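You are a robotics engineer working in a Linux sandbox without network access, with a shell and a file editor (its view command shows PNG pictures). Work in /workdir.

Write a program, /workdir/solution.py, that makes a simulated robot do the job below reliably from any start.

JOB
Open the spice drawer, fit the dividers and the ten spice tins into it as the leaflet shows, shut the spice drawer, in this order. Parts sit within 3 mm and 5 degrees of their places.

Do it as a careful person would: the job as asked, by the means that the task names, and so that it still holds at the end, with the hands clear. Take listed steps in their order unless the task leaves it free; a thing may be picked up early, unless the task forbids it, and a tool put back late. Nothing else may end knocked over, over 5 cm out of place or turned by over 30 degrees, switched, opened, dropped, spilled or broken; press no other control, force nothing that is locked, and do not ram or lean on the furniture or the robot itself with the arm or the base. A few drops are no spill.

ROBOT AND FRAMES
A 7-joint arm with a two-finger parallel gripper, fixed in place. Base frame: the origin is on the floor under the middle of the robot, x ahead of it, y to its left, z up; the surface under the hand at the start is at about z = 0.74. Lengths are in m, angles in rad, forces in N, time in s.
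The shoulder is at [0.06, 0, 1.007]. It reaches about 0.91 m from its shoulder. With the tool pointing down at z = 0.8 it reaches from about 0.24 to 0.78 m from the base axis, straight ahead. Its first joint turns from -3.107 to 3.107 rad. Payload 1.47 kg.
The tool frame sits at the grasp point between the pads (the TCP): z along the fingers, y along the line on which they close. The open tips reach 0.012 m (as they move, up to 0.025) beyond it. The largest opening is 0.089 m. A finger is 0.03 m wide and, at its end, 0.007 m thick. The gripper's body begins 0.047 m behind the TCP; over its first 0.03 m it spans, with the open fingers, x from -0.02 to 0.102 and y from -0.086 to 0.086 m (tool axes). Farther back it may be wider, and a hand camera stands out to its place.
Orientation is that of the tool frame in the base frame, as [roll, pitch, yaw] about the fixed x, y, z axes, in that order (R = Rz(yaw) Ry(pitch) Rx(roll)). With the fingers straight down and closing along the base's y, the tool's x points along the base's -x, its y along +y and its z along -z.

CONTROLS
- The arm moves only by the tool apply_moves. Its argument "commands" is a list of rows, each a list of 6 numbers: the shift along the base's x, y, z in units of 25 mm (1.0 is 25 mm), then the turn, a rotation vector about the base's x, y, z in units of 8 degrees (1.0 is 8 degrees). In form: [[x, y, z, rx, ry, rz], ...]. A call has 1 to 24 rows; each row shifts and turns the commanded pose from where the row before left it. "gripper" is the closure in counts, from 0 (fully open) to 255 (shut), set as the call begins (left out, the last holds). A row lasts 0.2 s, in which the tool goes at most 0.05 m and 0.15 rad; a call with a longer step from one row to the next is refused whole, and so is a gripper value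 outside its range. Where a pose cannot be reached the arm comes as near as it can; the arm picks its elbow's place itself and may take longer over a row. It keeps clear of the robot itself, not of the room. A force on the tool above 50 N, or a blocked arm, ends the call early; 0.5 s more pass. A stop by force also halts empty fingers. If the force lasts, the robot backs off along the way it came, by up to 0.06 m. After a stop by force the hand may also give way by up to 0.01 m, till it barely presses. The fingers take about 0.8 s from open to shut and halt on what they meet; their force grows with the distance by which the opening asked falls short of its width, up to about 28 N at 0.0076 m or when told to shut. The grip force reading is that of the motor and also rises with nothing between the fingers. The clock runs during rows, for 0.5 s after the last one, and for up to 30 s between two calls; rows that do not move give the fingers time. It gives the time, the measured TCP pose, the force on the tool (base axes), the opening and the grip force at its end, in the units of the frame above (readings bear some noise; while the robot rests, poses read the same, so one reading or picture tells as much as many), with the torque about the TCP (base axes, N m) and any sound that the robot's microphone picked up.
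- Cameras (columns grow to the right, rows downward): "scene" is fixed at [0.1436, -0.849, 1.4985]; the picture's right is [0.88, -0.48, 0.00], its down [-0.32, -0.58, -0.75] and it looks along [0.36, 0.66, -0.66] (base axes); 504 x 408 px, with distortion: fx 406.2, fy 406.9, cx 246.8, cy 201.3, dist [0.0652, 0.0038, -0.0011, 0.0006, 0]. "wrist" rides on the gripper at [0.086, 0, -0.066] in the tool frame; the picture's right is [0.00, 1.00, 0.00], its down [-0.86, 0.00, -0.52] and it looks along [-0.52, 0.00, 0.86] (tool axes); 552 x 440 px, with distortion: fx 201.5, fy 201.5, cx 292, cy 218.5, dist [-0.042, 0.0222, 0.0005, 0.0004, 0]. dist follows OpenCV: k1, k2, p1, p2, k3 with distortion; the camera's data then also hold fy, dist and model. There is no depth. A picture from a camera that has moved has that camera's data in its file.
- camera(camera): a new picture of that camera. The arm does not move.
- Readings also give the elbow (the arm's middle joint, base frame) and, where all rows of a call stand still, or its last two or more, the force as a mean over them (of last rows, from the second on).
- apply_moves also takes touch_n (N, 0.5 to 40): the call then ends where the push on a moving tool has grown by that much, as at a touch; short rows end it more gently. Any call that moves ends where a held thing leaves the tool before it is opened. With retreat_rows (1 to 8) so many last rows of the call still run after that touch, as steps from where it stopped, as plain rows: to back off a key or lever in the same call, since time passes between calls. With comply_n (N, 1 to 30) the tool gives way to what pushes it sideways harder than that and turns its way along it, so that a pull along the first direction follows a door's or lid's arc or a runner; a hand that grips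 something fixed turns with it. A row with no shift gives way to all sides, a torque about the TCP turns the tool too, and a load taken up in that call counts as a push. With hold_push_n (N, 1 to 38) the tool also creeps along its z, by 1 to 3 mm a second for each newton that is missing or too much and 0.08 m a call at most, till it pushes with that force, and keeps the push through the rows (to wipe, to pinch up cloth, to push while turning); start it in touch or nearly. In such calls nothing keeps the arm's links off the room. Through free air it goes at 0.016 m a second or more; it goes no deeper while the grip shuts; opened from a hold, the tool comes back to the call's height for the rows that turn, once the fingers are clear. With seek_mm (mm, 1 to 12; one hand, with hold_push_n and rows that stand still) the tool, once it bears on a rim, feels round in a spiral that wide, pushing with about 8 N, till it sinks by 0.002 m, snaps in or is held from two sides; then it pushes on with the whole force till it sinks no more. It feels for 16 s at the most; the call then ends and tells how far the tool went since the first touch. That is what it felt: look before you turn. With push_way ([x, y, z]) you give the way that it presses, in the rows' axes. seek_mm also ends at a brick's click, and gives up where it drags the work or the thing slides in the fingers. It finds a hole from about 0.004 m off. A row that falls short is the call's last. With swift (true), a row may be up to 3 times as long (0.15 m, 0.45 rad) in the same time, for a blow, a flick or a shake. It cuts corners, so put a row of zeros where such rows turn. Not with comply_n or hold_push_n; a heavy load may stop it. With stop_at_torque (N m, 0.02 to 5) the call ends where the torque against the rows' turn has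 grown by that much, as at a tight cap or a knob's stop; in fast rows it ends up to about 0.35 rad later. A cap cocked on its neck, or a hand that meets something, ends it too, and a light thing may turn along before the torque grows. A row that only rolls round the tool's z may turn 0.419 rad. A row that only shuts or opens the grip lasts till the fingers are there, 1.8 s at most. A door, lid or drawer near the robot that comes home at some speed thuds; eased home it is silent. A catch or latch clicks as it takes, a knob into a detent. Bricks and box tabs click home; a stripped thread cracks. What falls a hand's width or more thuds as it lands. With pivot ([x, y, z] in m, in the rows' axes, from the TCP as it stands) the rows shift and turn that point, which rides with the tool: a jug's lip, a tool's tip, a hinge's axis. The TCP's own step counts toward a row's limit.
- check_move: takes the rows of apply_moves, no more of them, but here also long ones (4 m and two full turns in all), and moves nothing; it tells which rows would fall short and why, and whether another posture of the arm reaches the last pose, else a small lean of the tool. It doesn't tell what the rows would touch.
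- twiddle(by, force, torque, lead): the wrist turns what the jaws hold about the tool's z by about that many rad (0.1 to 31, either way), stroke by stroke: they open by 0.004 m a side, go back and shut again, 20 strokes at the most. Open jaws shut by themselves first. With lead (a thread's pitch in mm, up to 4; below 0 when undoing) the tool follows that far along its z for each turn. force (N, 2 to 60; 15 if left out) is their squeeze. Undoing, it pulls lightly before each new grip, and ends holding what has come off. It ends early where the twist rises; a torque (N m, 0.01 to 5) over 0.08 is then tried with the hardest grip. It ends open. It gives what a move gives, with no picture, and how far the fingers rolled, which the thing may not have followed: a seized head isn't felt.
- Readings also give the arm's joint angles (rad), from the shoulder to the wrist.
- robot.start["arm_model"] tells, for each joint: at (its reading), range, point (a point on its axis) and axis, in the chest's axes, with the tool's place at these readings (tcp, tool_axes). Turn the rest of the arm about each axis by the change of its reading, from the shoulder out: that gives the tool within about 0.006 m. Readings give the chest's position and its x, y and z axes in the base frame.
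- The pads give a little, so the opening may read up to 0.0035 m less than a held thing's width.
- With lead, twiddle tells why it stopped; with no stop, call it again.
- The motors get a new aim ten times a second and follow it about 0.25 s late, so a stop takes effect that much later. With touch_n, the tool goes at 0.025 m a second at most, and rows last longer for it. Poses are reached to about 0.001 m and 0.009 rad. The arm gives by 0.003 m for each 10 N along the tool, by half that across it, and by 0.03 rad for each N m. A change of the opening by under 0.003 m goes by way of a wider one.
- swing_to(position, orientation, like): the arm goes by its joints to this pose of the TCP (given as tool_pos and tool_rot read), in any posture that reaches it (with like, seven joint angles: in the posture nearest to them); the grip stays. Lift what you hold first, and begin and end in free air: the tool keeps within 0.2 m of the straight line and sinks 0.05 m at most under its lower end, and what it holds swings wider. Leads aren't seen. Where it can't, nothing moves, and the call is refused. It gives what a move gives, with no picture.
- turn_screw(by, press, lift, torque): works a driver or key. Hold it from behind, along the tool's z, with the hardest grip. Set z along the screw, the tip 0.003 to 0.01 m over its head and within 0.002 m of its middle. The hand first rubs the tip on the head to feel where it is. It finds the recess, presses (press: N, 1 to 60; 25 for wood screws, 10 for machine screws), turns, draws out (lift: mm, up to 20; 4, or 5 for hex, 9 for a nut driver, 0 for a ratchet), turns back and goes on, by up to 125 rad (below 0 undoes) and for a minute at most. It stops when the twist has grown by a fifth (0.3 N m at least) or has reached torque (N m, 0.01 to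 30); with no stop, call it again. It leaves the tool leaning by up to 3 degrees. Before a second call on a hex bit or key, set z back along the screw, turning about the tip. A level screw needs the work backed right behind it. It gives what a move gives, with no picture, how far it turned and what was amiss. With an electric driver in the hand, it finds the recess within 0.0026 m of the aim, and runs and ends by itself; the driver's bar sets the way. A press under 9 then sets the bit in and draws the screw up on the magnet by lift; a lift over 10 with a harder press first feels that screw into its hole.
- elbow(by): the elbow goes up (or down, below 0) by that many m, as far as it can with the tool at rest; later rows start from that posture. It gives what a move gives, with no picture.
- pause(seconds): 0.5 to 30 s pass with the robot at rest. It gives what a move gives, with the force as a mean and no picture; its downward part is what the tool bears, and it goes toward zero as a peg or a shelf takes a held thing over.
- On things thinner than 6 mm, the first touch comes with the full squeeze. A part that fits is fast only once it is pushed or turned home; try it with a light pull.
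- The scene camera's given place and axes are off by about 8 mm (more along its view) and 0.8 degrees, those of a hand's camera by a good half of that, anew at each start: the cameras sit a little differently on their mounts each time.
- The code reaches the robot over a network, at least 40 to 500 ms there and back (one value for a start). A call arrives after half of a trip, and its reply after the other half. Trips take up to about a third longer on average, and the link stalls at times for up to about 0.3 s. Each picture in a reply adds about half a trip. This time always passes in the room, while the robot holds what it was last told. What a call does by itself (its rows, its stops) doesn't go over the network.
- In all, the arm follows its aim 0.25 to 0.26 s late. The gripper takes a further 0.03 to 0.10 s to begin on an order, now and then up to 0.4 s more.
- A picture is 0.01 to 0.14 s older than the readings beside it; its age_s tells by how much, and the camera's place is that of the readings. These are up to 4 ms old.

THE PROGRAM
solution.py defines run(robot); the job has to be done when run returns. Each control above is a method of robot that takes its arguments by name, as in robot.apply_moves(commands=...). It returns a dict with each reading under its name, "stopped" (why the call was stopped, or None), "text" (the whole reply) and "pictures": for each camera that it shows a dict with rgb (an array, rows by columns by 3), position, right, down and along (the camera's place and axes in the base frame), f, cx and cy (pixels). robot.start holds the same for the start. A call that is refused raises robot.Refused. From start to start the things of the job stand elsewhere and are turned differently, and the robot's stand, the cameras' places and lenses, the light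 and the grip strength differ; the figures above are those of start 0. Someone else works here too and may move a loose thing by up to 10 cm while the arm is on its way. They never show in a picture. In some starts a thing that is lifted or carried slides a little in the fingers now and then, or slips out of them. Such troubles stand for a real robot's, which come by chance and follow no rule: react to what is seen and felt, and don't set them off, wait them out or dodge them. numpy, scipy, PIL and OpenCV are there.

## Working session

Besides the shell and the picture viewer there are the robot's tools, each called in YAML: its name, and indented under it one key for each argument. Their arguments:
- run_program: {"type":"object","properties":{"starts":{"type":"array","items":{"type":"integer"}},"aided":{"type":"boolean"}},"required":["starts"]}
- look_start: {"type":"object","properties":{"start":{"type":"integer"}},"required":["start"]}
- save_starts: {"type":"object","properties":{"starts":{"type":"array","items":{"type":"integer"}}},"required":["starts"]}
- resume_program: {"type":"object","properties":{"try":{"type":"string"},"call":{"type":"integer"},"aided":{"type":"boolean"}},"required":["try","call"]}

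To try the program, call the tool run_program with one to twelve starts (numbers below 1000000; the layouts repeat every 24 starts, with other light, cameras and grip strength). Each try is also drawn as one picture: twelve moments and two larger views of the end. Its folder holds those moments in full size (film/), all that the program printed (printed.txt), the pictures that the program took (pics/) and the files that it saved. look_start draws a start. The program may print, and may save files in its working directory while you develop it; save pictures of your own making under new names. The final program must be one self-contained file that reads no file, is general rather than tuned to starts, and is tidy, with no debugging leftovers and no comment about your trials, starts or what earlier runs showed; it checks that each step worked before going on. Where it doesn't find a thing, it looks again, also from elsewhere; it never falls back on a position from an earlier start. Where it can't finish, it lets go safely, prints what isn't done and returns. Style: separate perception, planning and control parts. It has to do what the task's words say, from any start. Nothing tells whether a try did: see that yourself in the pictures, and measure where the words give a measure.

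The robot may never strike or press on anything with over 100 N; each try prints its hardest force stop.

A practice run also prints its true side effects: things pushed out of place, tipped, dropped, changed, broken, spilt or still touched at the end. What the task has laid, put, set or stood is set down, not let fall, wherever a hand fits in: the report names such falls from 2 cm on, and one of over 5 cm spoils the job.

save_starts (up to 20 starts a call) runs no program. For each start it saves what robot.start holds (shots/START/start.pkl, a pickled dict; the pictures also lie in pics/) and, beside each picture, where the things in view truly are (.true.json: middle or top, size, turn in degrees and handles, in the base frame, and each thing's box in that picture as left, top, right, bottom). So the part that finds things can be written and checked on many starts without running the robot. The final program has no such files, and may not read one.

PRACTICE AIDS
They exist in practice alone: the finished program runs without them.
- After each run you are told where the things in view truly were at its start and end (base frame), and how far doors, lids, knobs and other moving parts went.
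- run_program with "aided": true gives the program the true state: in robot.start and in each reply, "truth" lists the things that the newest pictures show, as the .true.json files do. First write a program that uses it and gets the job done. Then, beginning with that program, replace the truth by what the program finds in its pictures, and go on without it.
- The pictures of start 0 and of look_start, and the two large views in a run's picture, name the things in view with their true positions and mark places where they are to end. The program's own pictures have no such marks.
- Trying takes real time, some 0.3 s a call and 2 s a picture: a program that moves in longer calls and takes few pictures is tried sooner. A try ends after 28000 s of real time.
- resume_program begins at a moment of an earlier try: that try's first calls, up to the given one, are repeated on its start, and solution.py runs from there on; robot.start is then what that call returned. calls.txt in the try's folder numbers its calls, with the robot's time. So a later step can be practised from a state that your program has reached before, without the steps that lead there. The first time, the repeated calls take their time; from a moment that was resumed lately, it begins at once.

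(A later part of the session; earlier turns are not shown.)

```bash
cd /workdir && wc -l src/*.py && cat build.sh && cat ed.py && cat exp/drop.py && ls runs | tail -30
```

```text
   281 src/a_base.py
   647 src/b_see.py
   409 src/c_plan.py
   122 src/d_control.py
   597 src/e_job.py
   122 src/z_dev.py
  2178 total
#!/bin/bash
# ./build.sh            dev build;  ./build.sh final   clean build;  ./build.sh STATEFILE EXPFILE   resume build
cd /workdir
cat src/a_base.py src/b_see.py src/c_plan.py src/d_control.py src/e_job.py > lib.py
if [ "$1" = final ]; then cp lib.py solution.py
elif [ -n "$1" ]; then (cat lib.py src/z_dev.py $2; echo -n "STATE = "; cat $1; echo) > solution.py
else (cat lib.py src/z_dev.py; echo "STATE = None") > solution.py; fi
python -c "import lib, solution" && (python -m pyflakes lib.py 2>/dev/null; true)
def sub(f, old, new):
    s=open(f).read(); assert s.count(old)==1, (f, old[:80], s.count(old)); open(f,'w').write(s.replace(old,new))
def between(f, start, end, new):
    s=open(f).read(); assert s.count(start)==1, (f,start,s.count(start)); i=s.index(start); j=s.index(end,i+len(start)) if end else len(s); open(f,'w').write(s[:i]+new+s[j:])
A,B,C,D,J='src/a_base.py','src/b_see.py','src/c_plan.py','src/d_control.py','src/e_job.py'
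# ---------------- forced drops (development only) ----------------
P_DIVIDER, P_TIN = 0.8, 0.5
RNG = []
def arm_drops():
    send = Arm.send
    def dropping(self, rows, **o):
        k = getattr(self, 'drop_in', None)
        if k is None or not self.gripped or 'gripper' in o or o.get('touch_n'): return send(self, rows, **o)
        if len(rows) <= k:
            self.drop_in -= len(rows); return send(self, rows, **o)
        self.drop_in = None
        tilt = np.r_[0, 0, 0, RNG[0].normal(size=2).clip(-1.5, 1.5) * 0.45, 0]
        send(self, rows[:k] + [tilt.tolist()])
        send(self, [rows[k]], gripper=self.counts(self.gripped + 0.012))
        send(self, [(-tilt).tolist()], gripper=255)
        log('DROP at', self.pose.p * 1e3, 'after', k)
        self.aim = self.pose
        self.open(self.gripped + 0.01)
        raise Slipped
    Arm.send = dropping
    for name, p in (('fit_divider', P_DIVIDER), ('fit_tin', P_TIN)):
        def armed(self, *a, f=getattr(Job, name), p=p):
            if not RNG: RNG.append(np.random.default_rng(int(abs(self.world.cabinet.p[0]) * 1e7) % 100000))
            self.arm.drop_in = int(RNG[0].integers(2, 12 if RNG[0].random() < 0.5 else 21)) if RNG[0].random() < p else None
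            try: return f(self, *a)
            finally: self.arm.drop_in = None
        setattr(Job, name, armed)
arm_drops()
010_start22
010_start46
011_start22
011_start46
011_start70
011_start94
012_start118
012_start24
012_start28
012_start30
012_start32
012_start33
012_start35
012_start37
012_start39
012_start42
012_start44
012_start47
013_start1
013_start10
013_start12
013_start14
013_start16
013_start17
013_start19
013_start2
013_start21
013_start3
013_start5
013_start7
```

```bash
cd /workdir && cat src/a_base.py
```

```text
"""Open the spice drawer, fit its dividers and ten tins as the leaflet shows, and shut it.

The file has five parts: measures of the parts, geometry, perception, planning and control, and
then the job that ties them together. Lengths are in m, angles in rad and forces in N.
"""
from copy import copy
from dataclasses import dataclass, field, replace
from functools import lru_cache, partial, reduce
from itertools import chain, product

import cv2
import numpy as np
from scipy import ndimage
from scipy.optimize import linear_sum_assignment
from scipy.spatial.transform import Rotation

# ======================================================================================
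# Measures of the parts
# ======================================================================================
# The cabinet's frame has its origin under the middle of the shut drawer's handle, x into the
# cabinet, y to the left and z as in the base frame.

TABLE_Z = 0.74
TABLE_X, TABLE_Y = (-0.265, 0.43), (-0.635, 0.63)
CABINET_X, CABINET_HALF, CABINET_TOP, BOARD = (0.040, 0.252), 0.2053, 0.854, 0.014
HANDLE_Z, HANDLE_HALF, HANDLE_RADIUS = 0.798, 0.129, 0.007
PANEL_X, PANEL_HALF, PANEL_Z = (0.0424, 0.0579), 0.1897, (0.747, 0.838)
TRAY_X, TRAY_HALF, TRAY_FLOOR, TRAY_TOP = (0.063, 0.186), 0.1575, 0.762, 0.8085
BACK_WALL, SIDE_WALL = 0.008, 0.0095
TRAY_MIDDLE = sum(TRAY_X) / 2
TRAVEL = 0.175
GUIDE_PITCH = 0.0642
LEAFLET_FOOT, LEAFLET_Y, LEAFLET_LEAN, LEAFLET_HEIGHT = 0.165, (0.22, 0.65), 0.546, 0.31
PLAN_PITCH = 0.0234

LONG, SHORT, THICK, HIGH, NOTCH = 0.313, 0.121, 0.006, 0.040, 0.009
RACK_HALF, RACK_FLOOR, RACK_TOP, RACK_PITCH, RIB_PAIR = (0.055, 0.103), 0.748, 0.760, 0.042, 0.018
TIN_RADIUS, BODY_RADIUS, TIN_HEIGHT, LID_HEIGHT = 0.023, 0.0221, 0.060, 0.014

# Lid colours, as red, green and blue relative to the table's.
TIN_COLOURS = {
    "paprika": (0.85, 0.27, 0.27), "basil": (0.39, 0.65, 0.43), "salt": (1.11, 1.17, 1.25),
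    "sumac": (0.51, 0.36, 0.80), "curry": (1.08, 0.96, 0.28), "poppy seed": (0.29, 0.47, 0.91),
    "turmeric": (1.08, 0.59, 0.30), "pepper": (0.28, 0.29, 0.33), "mint": (0.34, 0.73, 0.82),
    "cinnamon": (0.55, 0.40, 0.32),
}

SHOULDER = np.array([0.06, 0.0, 1.007])
UPPER_ARM, FOREARM, WRIST_OFFSET, WRIST_TO_TCP = 0.2977, 0.3512, 0.076, 0.2467
FULL_OPENING = 0.089
BODY_RIM = (0.042, 0.0, -0.047)     # where the gripper's body cuts off the wrist camera's sight

# ======================================================================================
# Geometry
# ======================================================================================

X, Y, Z = np.eye(3)


def wrap(angle):
    return (angle + np.pi) % (2 * np.pi) - np.pi


def turn(vector):
    """The rotation matrix of a rotation vector."""
    return cv2.Rodrigues(np.asarray(vector, float))[0]


def turn_vector(matrix):
    return Rotation.from_matrix(matrix).as_rotvec()


def unit(v):
    return v / (np.linalg.norm(v, axis=-1, keepdims=True) + 1e-12)


def turn_onto(start, goal):
    """The rotation vector of the shortest turn from one direction to another."""
    axis = np.cross(start, goal)
    return unit(axis) * np.arctan2(np.linalg.norm(axis), start @ goal)


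def heading(angle):
    return np.array([np.cos(angle), np.sin(angle), 0.0])


def bearing(point):
    """The direction in which the shoulder sees a point."""
    return np.arctan2(point[1] - SHOULDER[1], point[0] - SHOULDER[0])


@dataclass(frozen=True, eq=False)
class Pose:
    """A place p and axes R (as columns)."""
    p: np.ndarray
    R: np.ndarray

    @staticmethod
    def upright(x, y, z=0.0, yaw=0.0):
        return Pose(np.array([x, y, z], float), turn(yaw * Z))

    @property
    def yaw(self):
        return np.arctan2(self.R[1, 0], self.R[0, 0])

    def __matmul__(self, other):
        return Pose(self.p + self.R @ other.p, self.R @ other.R)

    def inverse(self):
        return Pose(-self.R.T @ self.p, self.R.T)

    def world(self, local):
        return np.asarray(local, float) @ self.R.T + self.p

    def local(self, world):
        return (np.asarray(world, float) - self.p) @ self.R

    def shifted(self, by):
        return Pose(self.p + by, self.R)

    def at_height(self, z):
        return self.shifted((z - self.p[2]) * Z)

    def nudged(self, step):
        """Shifted by step[:3] and turned by step[3:], both in its own axes."""
        return self @ Pose(np.asarray(step[:3], float), turn(step[3:]))


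def hand_pose(point, yaw, lean=0.0, way=None):
    """The tool at a point, its camera facing along yaw, its fingers leant towards way."""
    way = bearing(point) if way is None else way
    down = turn(yaw * Z) @ np.diag([-1.0, 1.0, -1.0])
    return Pose(np.asarray(point, float), turn(lean * heading(way - np.pi / 2)) @ down)


class Box:
    def __init__(self, pose, half):
        self.pose, self.half = pose, np.asarray(half, float)

    @staticmethod
    def between(frame, low, high):
        low, high = np.minimum(low, high), np.maximum(low, high)
        return Box(Pose(frame.world((low + high) / 2), frame.R), (high - low) / 2)

    def excess(self, points):
        return np.abs(self.pose.local(points)) - self.half

    def distance(self, points):
        """Signed distance of points from the surface."""
        over = self.excess(points)
        return np.linalg.norm(np.maximum(over, 0), axis=-1) + np.minimum(over.max(-1), 0)

    def crossing(self, start, ways, half):
        """The part of each ray start + t * way that runs inside, as first and last t."""
        a, b = (-half - start) / (ways + 1e-12), (half - start) / (ways + 1e-12)
        return reduce(np.maximum, np.minimum(a, b).T), reduce(np.minimum, np.maximum(a, b).T)

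    def depth(self, eye, rays):
        """How far each ray runs till it meets the surface."""
        first, last = self.crossing(self.pose.local(eye), rays @ self.pose.R, self.half)
        return np.where((first < last) & (first > 0), first, np.inf)

    def hides(self, eye, points, skin=0.0005):
        start = self.pose.local(eye)
        first, last = self.crossing(start, self.pose.local(points) - start, self.half - skin)
        return (first < last) & (first < 1) & (last > 0)

    def corners(self):
        return self.pose.world(self.half * np.array(list(product((-1, 1), repeat=3))))

    def surface(self, step=0.01):
        ticks = [np.linspace(-h, h, int(2 * h / step) + 2) for h in self.half]
        grid = np.array(list(product(*ticks)))
        return self.pose.world(grid[(np.abs(grid) >= self.half - 1e-9).any(1)])


class Cylinder(Box):
    """Round about its pose's z; half is (radius, radius, half height)."""

    def excess(self, points):
        q = self.pose.local(points)
        return np.stack([np.hypot(q[..., 0], q[..., 1]), np.abs(q[..., 2])], -1) - self.half[1:]

    def crossing(self, start, ways, half):
        first, last = super().crossing(start, ways, half)
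        a, b = (ways[:, :2] ** 2).sum(1) + 1e-12, ways[:, :2] @ start[:2]
        root = np.sqrt(np.maximum(b * b - a * (start[:2] @ start[:2] - half[0] ** 2), 0))
        return np.maximum(first, (-b - root) / a), np.minimum(last, (-b + root) / a)

    def surface(self, step=0.01):
        return self.pose.world([self.half * (np.cos(a), np.sin(a), z)
                                for a in np.arange(16) * np.pi / 8 for z in (-1, -0.33, 0.33, 1)])


def tin_solid(pose):
    return Cylinder(pose, (TIN_RADIUS, TIN_RADIUS, TIN_HEIGHT / 2))


def divider_solid(pose, length):
    return Box(pose, (length / 2, THICK / 2, HIGH / 2))


def tip_reach(opening):
    """How far the fingertips stand out beyond the TCP; they swing on a parallelogram."""
    return np.sqrt(0.055 ** 2 - (opening / 2 - 0.009) ** 2) - 0.030


def finger_solids(tool, opening):
    """Boxes that enclose the pads, the fingers' backs, their joints and their links."""
    gap, tip = opening / 2, tip_reach(opening)
    spans = [((-0.015, gap, tip - 0.014), (0.015, gap + 0.007, tip)),
             ((-0.015, gap, tip - 0.056), (0.015, gap + 0.014, tip - 0.014)),
             ((-0.018, gap + 0.005, tip - 0.056), (0.018, gap + 0.023, tip - 0.038)),
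             ((-0.018, gap * 0.6 + 0.005, -0.060), (0.018, gap + 0.033, tip - 0.050)),
             ((-0.018, gap * 0.6 + 0.005, -0.075), (0.018, gap * 0.6 + 0.060, tip - 0.060))]
    return [Box.between(tool, np.multiply(low, (1, s, 1)), np.multiply(high, (1, s, 1))) for low, high in spans for s in (-1, 1)]


def hand_solids(tool, opening):
    """The fingers, the gripper's body and its camera."""
    spans = [((-0.022, -0.062, -0.080), (0.022, 0.062, -0.047)),
             ((-0.040, -0.060, -0.150), (0.040, 0.060, -0.077)),
             ((0.020, -0.030, -0.095), (0.103, 0.030, -0.047))]
    return finger_solids(tool, opening) + [Box.between(tool, np.array(low), np.array(high)) for low, high in spans]


def drawer_frame(cabinet, slide):
    return cabinet.shifted(-slide * cabinet.R[:, 0])


def furniture_solids(cabinet, slide):
    """The cabinet, and the drawer's handle, front panel, floor and walls."""
    drawer, outer = drawer_frame(cabinet, slide), TRAY_HALF + SIDE_WALL
    back, r = TRAY_X[1] + BACK_WALL, HANDLE_RADIUS
    spans = [((-r, -HANDLE_HALF - r, HANDLE_Z - r), (r, HANDLE_HALF + r, HANDLE_Z + r)),
             ((PANEL_X[0], -PANEL_HALF, PANEL_Z[0]), (PANEL_X[1], PANEL_HALF, PANEL_Z[1])),
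             ((PANEL_X[1], -outer, PANEL_Z[0]), (back, outer, TRAY_FLOOR)),
             ((PANEL_X[1], -outer, TRAY_FLOOR), (TRAY_X[0], outer, TRAY_TOP)),
             ((TRAY_X[1], -outer, TRAY_FLOOR), (back, outer, TRAY_TOP))]
    for s in (-1, 1):
        spans += [((PANEL_X[1], s * TRAY_HALF, TRAY_FLOOR), (back, s * outer, TRAY_TOP)),
                  ((0, s * HANDLE_HALF - r, HANDLE_Z - r), (PANEL_X[0], s * HANDLE_HALF + r, HANDLE_Z + r))]
    case = Box.between(cabinet, np.array([CABINET_X[0], -CABINET_HALF, TABLE_Z]),
                       np.array([CABINET_X[1], CABINET_HALF, CABINET_TOP]))
    return [case] + [Box.between(drawer, np.array(low), np.array(high)) for low, high in spans]


def table_solid(cabinet):
    return Box.between(cabinet, np.array([TABLE_X[0], TABLE_Y[0], TABLE_Z - 0.03]), np.array([TABLE_X[1], TABLE_Y[1], TABLE_Z]))


def leaflet_frame(cabinet):
    """x runs to the reader's right and y down the sheet, from the middle of its foot."""
    down = -np.array([np.sin(LEAFLET_LEAN), 0, np.cos(LEAFLET_LEAN)])
    return cabinet @ Pose(np.array([LEAFLET_FOOT, np.mean(LEAFLET_Y), TABLE_Z]),
                          np.column_stack([-Y, down, np.cross(-Y, down)]))


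def divider_places(drawer):
    """Where the long divider and the four short ones belong, with their lengths."""
    z = TRAY_FLOOR + HIGH / 2
    places = [(drawer @ Pose.upright(TRAY_MIDDLE, 0, z, np.pi / 2), LONG)]
    return places + [(drawer @ Pose.upright(TRAY_MIDDLE, (1.5 - k) * GUIDE_PITCH, z, np.pi), SHORT) for k in range(4)]


def cell_place(drawer, cell):
    """The middle of a tin in its cell; cells count from the left, the back row first."""
    row, column = divmod(cell, 5)
    from_middle = (TRAY_X[1] - TRAY_MIDDLE + THICK / 2) / 2
    return drawer @ Pose.upright(TRAY_MIDDLE + from_middle * (1 - 2 * row), (2 - column) * GUIDE_PITCH,
                                 TRAY_FLOOR + TIN_HEIGHT / 2, np.pi)


def rack_slot(rack, index):
    """The middle of a divider in one of the rack's five slots; the rack's x runs along them."""
    return rack @ Pose.upright(0, (index - 2) * RACK_PITCH, RACK_FLOOR + HIGH / 2)


def rack_solid(rack):
    return Box.between(rack, np.array([-RACK_HALF[0], -RACK_HALF[1], TABLE_Z]), np.array([*RACK_HALF, RACK_TOP]))
```

```bash
cd /workdir && sed -n 1,330p src/b_see.py
```

```text
# ======================================================================================
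# Perception: pictures
# ======================================================================================

class Camera:
    """A camera's error on its mount: a shift and a turn in its own axes."""

    def __init__(self):
        self.error = np.zeros(6)


class View:
    """One picture. A wrist picture also knows the tool's pose and where the hand blocks the sight."""

    def __init__(self, picture, camera, on_tool=None, opening=0.0):
        self.rgb = np.asarray(picture["rgb"], np.float32)
        self.camera = camera
        self.given = Pose(np.array(picture["position"], float),
                          Rotation.from_matrix(np.column_stack(
                              [picture[k] for k in ("right", "down", "along")])).as_matrix())
        self.focal = np.array([picture["f"], picture.get("fy", picture["f"])], float)
        self.centre = np.array([picture["cx"], picture["cy"]], float)
        self.dist = np.array(picture.get("dist", np.zeros(5)), float)
        self.tool = None if on_tool is None else self.given @ on_tool.inverse()
        self.usable = np.zeros(self.rgb.shape[:2], np.uint8)
        self.usable[3:-3, 3:-3] = 1
        if self.tool is not None:
            self.mask_hand(opening)

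    def mask_hand(self, opening):
        hand = np.zeros_like(self.usable)
        for solid in finger_solids(self.tool, opening):
            outline = cv2.convexHull(self.project(solid.corners()).astype(np.float32))
            cv2.fillConvexPoly(hand, np.round(outline).astype(np.int32), 1)
        hand[int(self.project(self.tool.world(BODY_RIM))[1]):] = 1
        margin = 7 if self.camera.error.any() else 21
        self.usable[cv2.dilate(hand, np.ones((margin, margin), np.uint8)) > 0] = 0

    def mixed(self, matrix):
        """The same view with its colour channels mixed."""
        other = copy(self)
        other.rgb = self.rgb @ matrix.astype(np.float32)
        return other

    def pose(self, error=None):
        return self.given.nudged(self.camera.error if error is None else error)

    @property
    def eye(self):
        return self.pose().p

    def project(self, points, error=None):
        q = self.pose(error).local(points)
        x, y = np.moveaxis(q[..., :2] / np.maximum(q[..., 2:], 1e-3), -1, 0)
        r2 = np.minimum(x * x + y * y, 5.0)
        k1, k2, p1, p2, k3 = self.dist
        radial = 1 + r2 * (k1 + r2 * (k2 + r2 * k3))
        bent = np.stack([x * radial + 2 * p1 * x * y + p2 * (r2 + 2 * x * x),
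                         y * radial + 2 * p2 * x * y + p1 * (r2 + 2 * y * y)], -1)
        return np.clip(bent * self.focal + self.centre, -1e4, 1e4)

    def rays(self):
        """The direction in which each pixel looks, row by row."""
        pixels = np.indices(self.usable.shape, np.float32)[::-1].reshape(2, -1).T
        flat = cv2.undistortPoints(((pixels - self.centre) / self.focal)[:, None], np.eye(3), self.dist)[:, 0]
        return unit(np.column_stack([flat, np.ones(len(flat))])) @ self.pose().R.T

    def pixel_numbers(self, points):
        columns, rows = np.round(self.project(points)).astype(int).T
        return np.ravel_multi_index((rows, columns), self.usable.shape, mode="clip")

    def sees(self, points, solids=()):
        """Which of these points are in the picture and hidden neither by the hand nor by the solids."""
        points = np.asarray(points, float)
        flat, eye = points.reshape(-1, 3), self.eye
        seen = (self.usable.flat[self.pixel_numbers(flat)] > 0) & (self.pose().local(flat)[:, 2] > 0.01)
        for solid in solids:
            seen[seen] = ~solid.hides(eye, flat[seen])
        return seen.reshape(points.shape[:-1])

    def pick(self, pixels):
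        pixels = np.asarray(pixels, np.float32)
        grid = pixels.reshape(-1, pixels.shape[-2], 2)
        values = cv2.remap(self.rgb, grid, None, cv2.INTER_CUBIC, borderMode=cv2.BORDER_REPLICATE)
        return values.reshape(pixels.shape[:-1] + (3,))

    def colours(self, points):
        return self.pick(self.project(points))


class Plane:
    """A grid on the xy plane of a frame, onto which pictures are rectified."""

    def __init__(self, frame, x_range, y_range, step):
        self.frame, self.step = frame, step
        x, y = np.meshgrid(np.arange(*x_range, step), np.arange(*y_range, step))
        self.points = frame.world(np.stack([x, y, np.zeros_like(x)], -1))

    def edge_field(self, view, solids=(), faint=0.02):
        """Edge directions as doubled angles (complex, of size 0 to 1), and where the view sees the plane."""
        seen = view.sees(self.points, solids)
        image = np.log(cv2.GaussianBlur(np.maximum(view.colours(self.points), 0), (0, 0), 0.8) + 25)
        slope = (cv2.Sobel(image, -1, 1, 0) + 1j * cv2.Sobel(image, -1, 0, 1)) / 8
        directions = (slope ** 2).sum(-1) / ((np.abs(slope) ** 2).sum(-1) + faint ** 2)
        return directions * seen, seen

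    def stamp(self, offsets, weights):
        """A correlation kernel with these weights at these xy offsets."""
        half = int(np.abs(offsets).max() / self.step) + 2
        kernel = np.zeros((2 * half + 1,) * 2, np.asarray(weights).dtype)
        columns, rows = (np.round(offsets[:, :2] / self.step).astype(int) + half).T
        np.add.at(kernel, (rows, columns), weights)
        return kernel / len(offsets)

    def mean_over(self, image, offsets):
        """At each grid point, the mean of the image over a pattern of offsets."""
        return correlate(image, self.stamp(offsets, np.ones(len(offsets))))

    def agreement(self, directions, offsets, normals):
        """At each grid point, how well the edges there follow an outline with these normal angles."""
        kernel = self.stamp(offsets, np.exp(2j * normals))
        return correlate(directions.real, kernel.real) + correlate(directions.imag, kernel.imag)

    def best_pose(self, yaws, score_turned):
        """The frame on the floor, and its score, at which a pattern turned by R scores best."""
        best = (None, -np.inf)
        for yaw in yaws:
            score = score_turned(turn((yaw - self.frame.yaw) * Z))
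            if score.max() > best[1]:
                best = (Pose.upright(*self.points.reshape(-1, 3)[score.argmax()][:2], 0, yaw), float(score.max()))
        return best

    def peaks(self, score, apart, least):
        """Local maxima as (score, point), the best first."""
        tops = (score == ndimage.maximum_filter(score, int(2 * apart / self.step) + 1)) & (score > least)
        return sorted(zip(score[tops], self.points[tops]), key=lambda peak: -peak[0])


def correlate(image, kernel):
    return cv2.filter2D(image.astype(np.float32), -1, kernel.astype(np.float32), borderType=cv2.BORDER_CONSTANT)


def circle(radius, count=48):
    angles = np.arange(count) * 2 * np.pi / count
    return radius * np.column_stack([np.cos(angles), np.sin(angles), 0 * angles]), angles


def disc(radius):
    return np.vstack([circle(radius * share, count)[0] for share, count in ((0.35, 8), (0.7, 16), (1, 24))])


# ======================================================================================
# Perception: fitting models to edges
# ======================================================================================

def lines(segments, step):
    """Points along segments, each with its segment's direction."""
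    points, tangents = [], []
    for start, end in np.asarray(segments, float):
        count = max(2, int(np.linalg.norm(end - start) / step + 0.01))
        points.append(start + np.outer((np.arange(count) + 0.5) / count, end - start))
        tangents.append(np.tile(unit(end - start), (count, 1)))
    return np.vstack(points), np.vstack(tangents)


def find_edges(view, pixels, normals, reach):
    """For each pixel, the offset along its normal of the best edge within reach, and whether there is one."""
    offsets = np.arange(-reach - 1, reach + 1.01, 0.25)
    along = normals[:, None, ::-1] * (-1, 1)
    ladder = pixels[:, None] + offsets[None, :, None] * normals[:, None]
    profile = np.mean([view.pick(ladder + k * along) for k in (-1.2, 0, 1.2)], 0)
    slope = 4 * np.linalg.norm(ndimage.gaussian_filter1d(profile, 2.5, axis=1, order=1, mode="nearest"), axis=2)
    before, here, after = slope[:, 2:-4], slope[:, 3:-3], slope[:, 4:-2]
    merit = np.where((here >= before) & (here > after), np.sqrt(here), 0) * np.exp(-0.5 * (offsets[3:-3] / reach) ** 2)
    best = np.arange(len(pixels)), merit.argmax(1)
    a, b, c = before[best], here[best], after[best]
    found = (merit[best] > 0) & (b > 1.5 + 0.02 * np.abs(profile).mean((1, 2)))
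    return offsets[3:-3][best[1]] + 0.25 * np.clip(0.5 * (a - c) / (a - 2 * b + c - 1e-9), -1, 1), found


@dataclass
class Fit:
    values: np.ndarray
    support: float      # share of the model's visible outline that lies on an edge
    count: int          # visible points on the outline


def fit_edges(views, outline, start, spread, reaches, solids=lambda values, view: (), camera=None):
    """Adjust a model's values, within about their spread, till its outline lies on the views' edges.

    outline(values, view) gives points and tangents; solids(values, view) gives what may hide them.
    With a camera, that camera's error on its mount is adjusted along with the values.
    """
    size = len(start)
    x, prior, spread = np.array(start, float), np.array(start, float), np.array(spread, float)
    if camera is not None:
        x, prior, spread = np.r_[x, camera.error], np.r_[prior, np.zeros(6)], np.r_[spread, [0.004] * 3, [0.008] * 3]
    marks, count = [], 0

    def misses(x):
        error = None if camera is None else x[size:]
        return np.concatenate([((view.project(outline(x[:size], view)[0][index], error) - edge) * normal).sum(1)
                               for view, index, edge, normal in marks])

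    for reach in reaches:
        marks, count = [], 0
        for view in views:
            points, tangents = outline(x[:size], view)
            pixels = view.project(points)
            along = view.project(points + 1e-3 * tangents) - pixels
            index = np.flatnonzero(view.sees(points, solids(x[:size], view)) & (np.linalg.norm(along, axis=1) > 0.05))
            if len(index):
                normals = unit(along[index])[:, ::-1] * (-1, 1)
                offsets, found = find_edges(view, pixels[index], normals, reach)
                marks.append((view, index[found], (pixels[index] + offsets[:, None] * normals)[found], normals[found]))
                count += len(index)
        if sum(len(mark[1]) for mark in marks) < 2 * len(x):
            return Fit(x[:size], 0.0, count)
        miss = misses(x)
        slopes = np.column_stack([(misses(x + 1e-4 * step) - miss) / 1e-4 for step in np.eye(len(x))])
        step = np.zeros(len(x))
        for _ in range(8):
            weighted = slopes.T / (1 + ((miss + slopes @ step) / max(0.25 * reach, 0.4)) ** 2)
            step = -np.linalg.solve(weighted @ slopes + np.diag(spread ** -2), weighted @ miss + (x - prior) / spread ** 2)
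        x = x + step
        if camera is not None:
            camera.error = x[size:]
    return Fit(x[:size], float((np.abs(misses(x)) < 0.9).sum() / count), count)


def fit_pose(views, guess, outline, spread, reaches, solids=(), own_solid=None):
    """Fit a rigid thing. outline(eye) is in its own frame; spread covers its shift and turn, 0 meaning held fixed."""
    free = np.flatnonzero(spread)
    shapes = {view: outline(guess.local(view.eye)) for view in views}

    def pose(values):
        return guess.nudged(np.bincount(free, values, 6))

    def placed(values, view):
        at, (points, tangents) = pose(values), shapes[view]
        return at.world(points), tangents @ at.R.T

    def hiding(values, view):
        return [*solids, own_solid(pose(values))] if own_solid else solids

    fit = fit_edges(views, placed, np.zeros(len(free)), np.asarray(spread)[free], reaches, hiding)
    return pose(fit.values), fit


def fit_held(view, guess, outline, own_solid=None, edge_on=False):
    """Where a part sits in the fingers now: it may have slid along them or swung about the closing axis.

    A part that is seen edge on shows neither, and is fitted only sideways and lengthwise.
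    """
    spread = (0.003, 0.001, 0, 0, 0, 0.004) if edge_on else (0.003, 0.001, 0.004, 0.004, 0.03, 0.004)
    fits = [fit_pose([view], guess.shifted(slid * view.tool.R[:, 2]), outline, spread, (6, 4, 3, 2), own_solid=own_solid)
            for slid in ((0,) if edge_on else (0, 0.004, 0.008, 0.012))]
    return max(fits, key=lambda pair: pair[1].support + 0.03 * (pair is fits[0]) - np.linalg.norm(turn_vector(guess.R.T @ pair[0].R)))


def best_of(fits):
    """Of several (value, fit) pairs the first, unless another is clearly better."""
    return max(fits, key=lambda pair: pair[1].support + 0.05 * (pair is fits[0]))


def rod_outline(start, end, radius, eye):
    """The two lines along which a round rod is seen against its background."""
    start, end = np.array(start, float), np.array(end, float)
    axis = unit(end - start)
    towards = (eye - start) - axis * (axis @ (eye - start))
    cosine = min(radius / (np.linalg.norm(towards) + 1e-9), 1.0)
    sides = [radius * (cosine * unit(towards) + s * np.sqrt(1 - cosine ** 2) * np.cross(axis, unit(towards))) for s in (-1, 1)]
    return [(start + side, end + side) for side in sides]


def rectangle(x_range, half_width, z):
    corners = [(x_range[0], -half_width, z), (x_range[0], half_width, z), (x_range[1], half_width, z), (x_range[1], -half_width, z)]
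    return [(corners[k - 1], corners[k]) for k in range(4)]


# ======================================================================================
# Perception: the cabinet and its drawer
# ======================================================================================

def search_cabinet(views, near=None):
    """Find the cabinet's dark top, anywhere within reach or near a guess. Gives its frame and a score up to 1."""
    middle, half_depth = np.mean(CABINET_X), np.ptp(CABINET_X) / 2
    if near is None:
        plane = Plane(Pose.upright(0, 0, CABINET_TOP), (-1.1, 1.2), (-1.15, 1.15), 0.007)
        yaws = np.radians(np.arange(0, 180, 3))
    else:
        plane = Plane(Pose.upright(*near.world((middle, 0, CABINET_TOP))), (-0.34, 0.34), (-0.34, 0.34), 0.004)
        yaws = near.yaw + np.radians(np.arange(-9, 9.1, 1.5))
    directions, dark, sightings = 0j, 0.0, 1e-6
    for view in views:
        edges, seen = plane.edge_field(view)
        directions, sightings = directions + edges, sightings + seen
        dark += seen & (view.colours(plane.points).mean(-1) < 0.62 * np.percentile(view.rgb.mean(-1), 75))
    directions, dark = ndimage.gaussian_filter(directions / sightings, 1.0) * 1.3, dark / sightings
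    distance = np.hypot(plane.points[..., 0], plane.points[..., 1])
    rim, tangents = lines(rectangle((-half_depth, half_depth), CABINET_HALF, 0), plane.step)
    inside = np.array(list(product(np.linspace(-0.85, 0.85, 9) * half_depth, np.linspace(-0.9, 0.9, 17) * CABINET_HALF, [0])))

    def score_turned(R):
        along = tangents @ R.T
        rimmed = plane.agreement(directions, rim @ R.T, np.arctan2(along[:, 1], along[:, 0]) + np.pi / 2)
        return rimmed * plane.mean_over(dark, inside @ R.T) * ((distance > 0.45) & (distance < 1.0))

    top, score = plane.best_pose(yaws, score_turned)
    away = top.yaw if heading(top.yaw) @ top.p > 0 else top.yaw + np.pi
    return Pose.upright(*(top.p - middle * heading(away)), away), score


def furniture_outline(slide, eye):
    """Clear edges of the cabinet and of the drawer, in the cabinet's frame."""
    fixed = rectangle(CABINET_X, CABINET_HALF, CABINET_TOP)
    fixed.append(rectangle(CABINET_X, PANEL_HALF, CABINET_TOP - BOARD)[1])
    eye = eye + slide * X
    moving = rod_outline((0, 0.012 - HANDLE_HALF, HANDLE_Z), (0, HANDLE_HALF - 0.012, HANDLE_Z), HANDLE_RADIUS, eye)
    for s in (-1, 1):
        moving += rod_outline((0.01, s * HANDLE_HALF, HANDLE_Z), (PANEL_X[0] - 0.006, s * HANDLE_HALF, HANDLE_Z), HANDLE_RADIUS, eye)
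    if slide > TRAVEL / 2:
        moving += rectangle(PANEL_X, PANEL_HALF, PANEL_Z[1])
        for x, half in ((TRAY_X[1], TRAY_HALF), (TRAY_X[1] + BACK_WALL, TRAY_HALF + SIDE_WALL)):
            moving += [edge for k, edge in enumerate(rectangle((TRAY_X[0], x), half, TRAY_TOP)) if k != 1]
    return np.array(fixed), np.array(moving) - slide * X


def furniture_edges(cabinet, slide, view):
```

```bash
cd /workdir && sed -n 330,650p src/b_see.py
```

```text
def furniture_edges(cabinet, slide, view):
    points, tangents = lines(np.vstack(furniture_outline(slide, cabinet.local(view.eye))), 0.005)
    return cabinet.world(points), tangents @ cabinet.R.T


def furniture_hiders(cabinet, slide):
    case, _, *drawer = furniture_solids(cabinet, slide)
    return [case, *drawer[:5], drawer[6]]


def calibrate(shut_views, open_views, cabinet, slide, reaches, solids=()):
    """Fit the cabinet's frame, the drawer's slide and the wrist camera's mount to views from several sides."""
    def state(values, view):
        return Pose.upright(values[0], values[1], 0, values[2]), values[3] if view in open_views else 0.0

    views = [*shut_views, *open_views]
    fit = fit_edges(views, lambda values, view: furniture_edges(*state(values, view), view),
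                    [*cabinet.p[:2], cabinet.yaw, slide], [0.02, 0.02, 0.05, 0.01], reaches,
                    lambda values, view: [*furniture_hiders(*state(values, view)), *solids], views[0].camera)
    return state(fit.values, None)[0], fit.values[3], fit


def measure_slide(view, cabinet, slide, solids=(), reaches=(5, 3, 2)):
    """How far the drawer stands out, given a guess within a few millimetres."""
    def outline(values, view):
        points, tangents = lines(furniture_outline(slide, cabinet.local(view.eye))[1], 0.005)
        across = np.abs(tangents[:, 1]) > 0.9
        return cabinet.world(points[across] + (slide - values[0]) * X), tangents[across] @ cabinet.R.T

    fit = fit_edges([view], outline, [slide], [0.01], reaches,
                    lambda values, view: [*furniture_hiders(cabinet, values[0]), *solids])
    return fit.values[0], fit


def table_colour(views, cabinet, slide):
    plane = Plane(cabinet.at_height(TABLE_Z), (TABLE_X[0] + 0.03, 0.15), (TABLE_Y[0] + 0.03, TABLE_Y[1] - 0.03), 0.01)
    solids = furniture_solids(cabinet, slide)
    return np.median(np.vstack([view.colours(plane.points)[view.sees(plane.points, solids)] for view in views]), 0)


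# ======================================================================================
# Perception: tins
# ======================================================================================

def colour_miss(colour, name):
    """How unlike a tin's lid a relative colour is; shade and a white sheen count for little."""
    colour, lid = np.asarray(colour, float), np.array(TIN_COLOURS[name])
    basis = np.column_stack([0.16 * lid, 0.07 * np.array(TIN_COLOURS["salt"])])
    covariance = basis @ basis.T + 0.03 ** 2 * np.eye(3)
    miss = colour - lid
    return np.sqrt(np.einsum("...i,ij,...j", miss, np.linalg.inv(covariance), miss))


def lid_colour(views, top, white, solids=()):
    points = top + disc(0.75 * TIN_RADIUS)
    samples = np.vstack([view.colours(points)[view.sees(points, solids)] for view in views])
    return np.median(samples, 0) / white if len(samples) > 8 else np.full(3, 9.0)


def search_lids(views, plane, solids):
    """Round outlines of a lid's size on a plane, as (score, middle)."""
    rim, angles = circle(TIN_RADIUS - 0.0005, 72)
    total, weight = 0.0, 0.0
    for view in views:
        directions, seen = plane.edge_field(view, solids, 0.012)
        sight = view.eye - plane.points
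        sharpness = np.abs(sight[..., 2]) / (sight ** 2).sum(-1) ** 1.5
        sharpness *= plane.mean_over(seen, rim) > 0.6
        total += sharpness * plane.agreement(directions, rim, angles)
        weight += sharpness * plane.mean_over(seen, rim)
    return plane.peaks(total / (weight + 0.2), 0.02, 0.45)[:30]


def tin_outline(eye):
    """What the eye sees of a tin's two rims and of its sides, in the tin's frame."""
    rim, angles = circle(TIN_RADIUS - 0.0005)
    tangents = np.column_stack([-np.sin(angles), np.cos(angles), 0 * angles])
    facing = rim @ eye > 1.5 * TIN_RADIUS ** 2
    parts = []
    for end in (TIN_HEIGHT / 2 - 0.0004, 0.0004 - TIN_HEIGHT / 2):
        shown = facing | (eye[2] / end > 1)
        parts.append((rim[shown] + end * Z, tangents[shown]))
    if facing.any():
        seam = TIN_HEIGHT / 2 - LID_HEIGHT
        parts.append(lines(rod_outline((0, 0, 0.004 - TIN_HEIGHT / 2), (0, 0, seam - 0.003), BODY_RADIUS, eye)
                           + rod_outline((0, 0, seam + 0.001), (0, 0, TIN_HEIGHT / 2 - 0.002), TIN_RADIUS - 0.0002, eye), 0.003))
    return tuple(np.vstack(part) for part in zip(*parts))


def locate_tins(views, plane, names, white, solids):
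    """The poses of those named tins whose lids lie on the plane."""
    tins, costs = [], []
    for score, top in search_lids(views, plane, solids):
        near = sorted((view for view in views if view.sees(top[None], solids)[0]), key=lambda view: np.linalg.norm(view.eye - top))[:2]
        if near:
            others = [tin_solid(other) for other in tins if np.linalg.norm(other.p - top) < 0.15]
            pose, fit = fit_pose(near, Pose.upright(*(top - TIN_HEIGHT / 2 * Z)), tin_outline, (0.004, 0.004, 0, 0, 0, 0),
                                 (4, 3, 2), solids + others)
            if fit.support > 0.5 and score + fit.support > 1.25 and all(np.linalg.norm(pose.p - other.p) > 0.042 for other in tins):
                colour = lid_colour(near, pose.p + TIN_HEIGHT / 2 * Z, white, solids)
                tins.append(pose)
                costs.append([colour_miss(colour, name) + 4 * max(1.6 - score - fit.support, 0) for name in TIN_COLOURS])
    if not tins:
        return {}
    costs, all_names = np.array(costs), list(TIN_COLOURS)
    return {all_names[j]: tins[i] for i, j in zip(*linear_sum_assignment(np.minimum(costs, 8)))
            if costs[i, j] < 6.5 and all_names[j] in names}


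# ======================================================================================
# Perception: dividers and their rack
# ======================================================================================

def woodiness(colours, white):
    """From 0 to 1, how much each colour looks like a divider's."""
    red, green, blue = np.moveaxis(np.maximum(colours, 1) / white, -1, 0)
    return (np.clip((0.82 - blue / red) / 0.15, 0, 1) * np.clip((blue / red - 0.22) / 0.1, 0, 1)
            * np.clip((0.17 - np.abs(green / red - 0.8)) / 0.06, 0, 1) * np.clip((red - 0.25) / 0.15, 0, 1))


def search_rack(view, plane, filled, yaws, white, solids):
    """Find the rack by the dividers in its filled slots (slot: length). Gives its frame and a score up to 1."""
    upper, lower = (plane.points + (z - plane.frame.p[2]) * Z for z in (RACK_FLOOR + HIGH - 0.001, RACK_TOP + 0.004))
    wood = np.minimum(*(woodiness(view.colours(points), white) * view.sees(points, solids) for points in (upper, lower)))

    def pattern(slots, start, end, aside):
        return lines([((s * (length / 2 * start[0] + start[1]), (slot - 2) * RACK_PITCH + y, 0),
                       (s * (length / 2 * end[0] + end[1]), (slot - 2) * RACK_PITCH + y, 0))
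                      for slot, length in slots.items() for s in (-1, 1) for y in aside], plane.step)[0]

    next_slots = {min(filled) - 1: SHORT, max(filled) + 1: SHORT}
    patterns = [(1.0, pattern(filled, (0, 0), (1, 0), (-0.0015, 0.0015))), (-0.4, pattern(filled, (0, 0), (1, 0), (-0.013, 0.013))),
                (-0.4, pattern(filled, (1, 0.002), (1, 0.022), (0,))), (-0.4, pattern(next_slots, (0, 0), (1, 0), (0,)))]
    return plane.best_pose(yaws, lambda R: sum(weight * plane.mean_over(wood, offsets @ R.T) for weight, offsets in patterns))


def wood_view(view, white):
    """The view with wood made to stand out, and shadows played down."""
    red, _, blue = np.eye(3) * white.mean() / white
    return view.mixed(np.column_stack([1.5 * (red - blue), np.full(3, 0.07), np.zeros(3)]))


def divider_outline(length, eye):
    """A divider's outer edges as the eye sees them, and the near lips of the notches on top of the long one."""
    x, y, z = length / 2, THICK / 2, HIGH / 2
    notches = [(k - 1.5) * GUIDE_PITCH for k in range(4)] if length == LONG else []
    stops = [-x, *(at + s * NOTCH / 2 for at in notches for s in (-1, 1)), x]
    along = [((a + 0.001, s * y, z), (b - 0.001, s * y, z)) for a, b in zip(stops[::2], stops[1::2]) for s in (-1, 1)]
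    upright = [((e * x, s * y, 0.002 - z), (e * x, s * y, z - 0.002)) for e in (-1, 1) for s in (-1, 1)]
    lips = [(at + np.sign(eye[0] - at) * NOTCH / 2, z) for at in notches]
    ends = [(e * x, -z if e * eye[0] > x else z) for e in (-1, 1)]
    across = [((at, -0.5 * y, level), (at, 0.5 * y, level)) for at, level in lips + ends]
    return tuple(np.vstack(part) for part in zip(lines(along, 0.005), lines(upright, 0.005), lines(across, 0.0003)))


def fit_standing_divider(views, guess, length, solids):
    """Fit an upright divider whose height is known and whose place is known to a few millimetres."""
    fits = [fit_pose(views, guess.shifted(along * guess.R[:, 0]), partial(divider_outline, length), (0.004, 0.003, 0, 0, 0, 0.03),
                     (6, 4, 3, 2), solids, partial(divider_solid, length=length)) for along in (0, -0.006, 0.006)]
    return best_of(fits)


def rack_outline(eye):
    """The ends and top edges of the rack's ribs, and the rim of its base."""
    edges = [edge for slot in range(5) for s in (-1, 1) for edge in np.array(
        rectangle((-RACK_HALF[0], RACK_HALF[0]), 0.0027, RACK_TOP)) + ((slot - 2) * RACK_PITCH + s * (RIB_PAIR / 2 - 0.0027)) * Y]
    return lines(edges + rectangle((-RACK_HALF[0], RACK_HALF[0]), RACK_HALF[1], RACK_FLOOR), 0.004)


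def search_bare_rack(view, plane, yaws, white, solids):
    """Find the rack as a black patch of its size. Gives its frame and a score up to 1."""
    points = plane.points + (RACK_FLOOR + 0.003 - plane.frame.p[2]) * Z
    black = ((view.colours(points) / white).mean(-1) < 0.6) & view.sees(points, solids)
    inside = np.array(list(product(np.linspace(-1, 1, 23) * RACK_HALF[0], np.linspace(-1, 1, 43) * RACK_HALF[1], [0])))
    around = np.vstack([lines(rectangle((-RACK_HALF[0] - d, RACK_HALF[0] + d), RACK_HALF[1] + d, 0), plane.step)[0]
                        for d in (0.003, 0.007, 0.011)])
    return plane.best_pose(yaws, lambda R: plane.mean_over(black, inside @ R.T) - plane.mean_over(black, around @ R.T))


def locate_rack(view, plane, yaws, filled, white, solids):
    """The rack's frame, by its dividers if it holds any, and a score up to 1."""
    spread, reaches = (0.004, 0.004, 0, 0, 0, 0.03), (5, 3, 2, 2)
    if not filled:
        rough, score = search_bare_rack(view, plane, yaws, white, solids)
        return fit_pose([view], rough, rack_outline, spread, reaches, solids)[0], score

    def outline(eye):
        slots = [(rack_slot(Pose.upright(0, 0), slot).p, length) for slot, length in filled.items()]
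        parts = [(divider_outline(length, eye - at), at) for at, length in slots]
        return np.vstack([points + at for (points, _), at in parts]), np.vstack([tangents for (_, tangents), _ in parts])

    rough, score = search_rack(view, plane, filled, yaws, white, solids)
    return fit_pose([wood_view(view, white)], rough, outline, spread, reaches, solids)[0], score


# ======================================================================================
# Perception: parts that have fallen, and may lie any way
# ======================================================================================

class Silhouette:
    """A picture's votes, from -1 to 1, on whether each pixel shows a part that is not accounted for."""

    def __init__(self, view, likeness, background, lookalikes):
        self.view, self.eye, self.rays = view, view.eye, view.rays()
        behind, alike = (reduce(np.minimum, (solid.depth(self.eye, self.rays) for solid in solids)) for solids in (background, lookalikes))
        self.free = np.minimum(behind, alike)
        explained = ndimage.binary_dilation(((alike < behind) | np.isinf(behind)).reshape(likeness.shape), iterations=3)
        self.votes = (np.minimum(2 * likeness - 1, ~explained) * view.usable).ravel()

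    def votes_at(self, points):
        pixels = self.view.pixel_numbers(points)
        return self.votes[pixels] * (np.linalg.norm(points - self.eye, axis=1) < self.free[pixels])

    def cropped(self, solid):
        """Only the pixels that look at this solid, and no more than some thousands of them."""
        kept = np.flatnonzero((solid.depth(self.eye, self.rays) < np.inf) & (self.votes != 0))
        kept, part = np.random.default_rng(0).permutation(kept)[:9000], copy(self)
        part.rays, part.free, part.votes = self.rays[kept], self.free[kept], self.votes[kept]
        return part

    def votes_for(self, solid):
        return self.votes[solid.depth(self.eye, self.rays) < self.free]


def visual_hull(silhouettes, near):
    """The points round a place that no picture votes against, and that two or more vote for."""
    floor = Plane(Pose.upright(*near[:2], TABLE_Z), (-0.3, 0.3), (-0.3, 0.3), 0.003).points.reshape(-1, 3)
    layers = []
    for height in np.arange(0.002, 0.17, 0.004):
        votes = np.array([silhouette.votes_at(floor + height * Z) for silhouette in silhouettes])
        layers.append(floor[(votes.min(0) > -0.5) & (votes.sum(0) > 1.5)] + height * Z)
    return np.vstack(layers)


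def main_line(points, half_length, radius):
    """A frame whose x runs through the rod-shaped space of this size that holds most of the points."""
    pairs = points[np.random.default_rng(0).integers(len(points), size=(300, 2))]
    best = np.zeros(len(points), bool)
    for start, end in pairs:
        offsets = points - (start + end) / 2
        along = offsets @ unit(end - start)
        inside = (np.abs(along) < 1.2 * half_length) & ((offsets ** 2).sum(1) - along ** 2 < radius ** 2)
        best = inside if inside.sum() > best.sum() else best
    middle = points[best].mean(0)
    axis = np.linalg.svd(points[best] - middle, full_matrices=False)[2][0]
    aside = unit(np.cross(Z, axis))
    return Pose(middle, np.column_stack([axis, aside, np.cross(axis, aside)]))


def climb(score, pose, steps, scales):
    """Shift and turn a pose by ever smaller steps while its score rises; gives the score and the pose."""
    best = score(pose)
    for scale in scales:
        before = -np.inf
        while best > before:
            before = best
            for step in np.vstack([steps, -steps]) * scale:
                best, pose = max((best, pose), (score(pose.nudged(step)), pose.nudged(step)), key=lambda pair: pair[0])
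    return best, pose


def notch_points(length):
    spots, level = ([(k - 1.5) * GUIDE_PITCH for k in range(4)], 1) if length == LONG else ([0.0], -1)
    return np.array([(spot + x, 0, level * z) for spot in spots for x in (-0.0015, 0, 0.0015) for z in np.arange(0.004, 0.019, 0.002)])


def wood_silhouette(view, white, backdrop):
    return Silhouette(view, woodiness(cv2.GaussianBlur(view.rgb, (0, 0), 0.6), white), *backdrop)


def locate_fallen_divider(silhouettes, near, length):
    """The pose of a divider that lies somewhere near a point, or None."""
    hull = visual_hull(silhouettes, near)
    if len(hull) < 60:
        return None
    rough = main_line(hull, length / 2, HIGH * 0.6)
    crops = [silhouette.cropped(Box(rough, (0.8 * length, HIGH, HIGH))) for silhouette in silhouettes]

    def votes(pose):
        return np.concatenate([crop.votes_for(divider_solid(pose, length)) for crop in crops])

    steps = np.diag([1, 1, 1, 2 / HIGH, 2 / length, 2 / length])
    _, pose = max((climb(lambda pose: votes(pose).sum(), rough.nudged((0, 0, 0, roll, 0, 0)), steps, (0.008, 0.004, 0.002, 0.001, 0.0005))
                   for roll in np.radians([0, 30, 60, 90, 120, 150])), key=lambda pair: pair[0])
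    if votes(pose).sum() < 0.45 * max(len(votes(pose)), 300):
        return None
    return min((pose, pose.nudged((0, 0, 0, np.pi, 0, 0))), key=lambda way: np.mean(
        [silhouette.votes_at(way.world(notch_points(length))) for silhouette in silhouettes]) - 0.6 * way.R[2, 2])


# ======================================================================================
# Perception: the leaflet
# ======================================================================================

def read_plan(view, cabinet, white):
    """The tins' names from the leaflet's view from above, back row first and left to right, or None."""
    plane = Plane(leaflet_frame(cabinet), (-0.12, 0.36), (-0.24, 0.09), 0.001)
    directions, _ = plane.edge_field(view, faint=0.015)
    grid = np.array([((column - 2) * PLAN_PITCH, (row - 0.5) * PLAN_PITCH, 0) for row in range(2) for column in range(5)])
    best = (-1.0, None, None)
    for scale in np.arange(0.7, 1.41, 0.035):
        rim, angles = circle(0.37 * PLAN_PITCH * scale)
        roundness = cv2.GaussianBlur(plane.agreement(directions, rim, angles), (0, 0), 1.0)
        for skew in np.radians(np.arange(-8, 8.1, 2)):
            spots = scale * grid @ turn(skew * Z).T
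            score = plane.mean_over(roundness, spots)
            if score.max() > best[0]:
                best = (score.max(), plane.points.reshape(-1, 3)[score.argmax()] + spots @ plane.frame.R.T, scale)
    score, spots, scale = best
    patch = disc(0.22 * PLAN_PITCH * scale) @ plane.frame.R.T
    colours = np.array([np.median(view.colours(spot + patch), 0) for spot in spots]) / white
    colours *= np.mean(list(TIN_COLOURS.values())) / colours.mean()
    names = list(TIN_COLOURS)
    costs = np.column_stack([colour_miss(colours, name) for name in names])
    rows, columns = linear_sum_assignment(costs)
    clear = score > 0.3 and costs[rows, columns].max() < 6 and view.sees(spots).all()
    return [names[k] for k in columns] if clear else None
```

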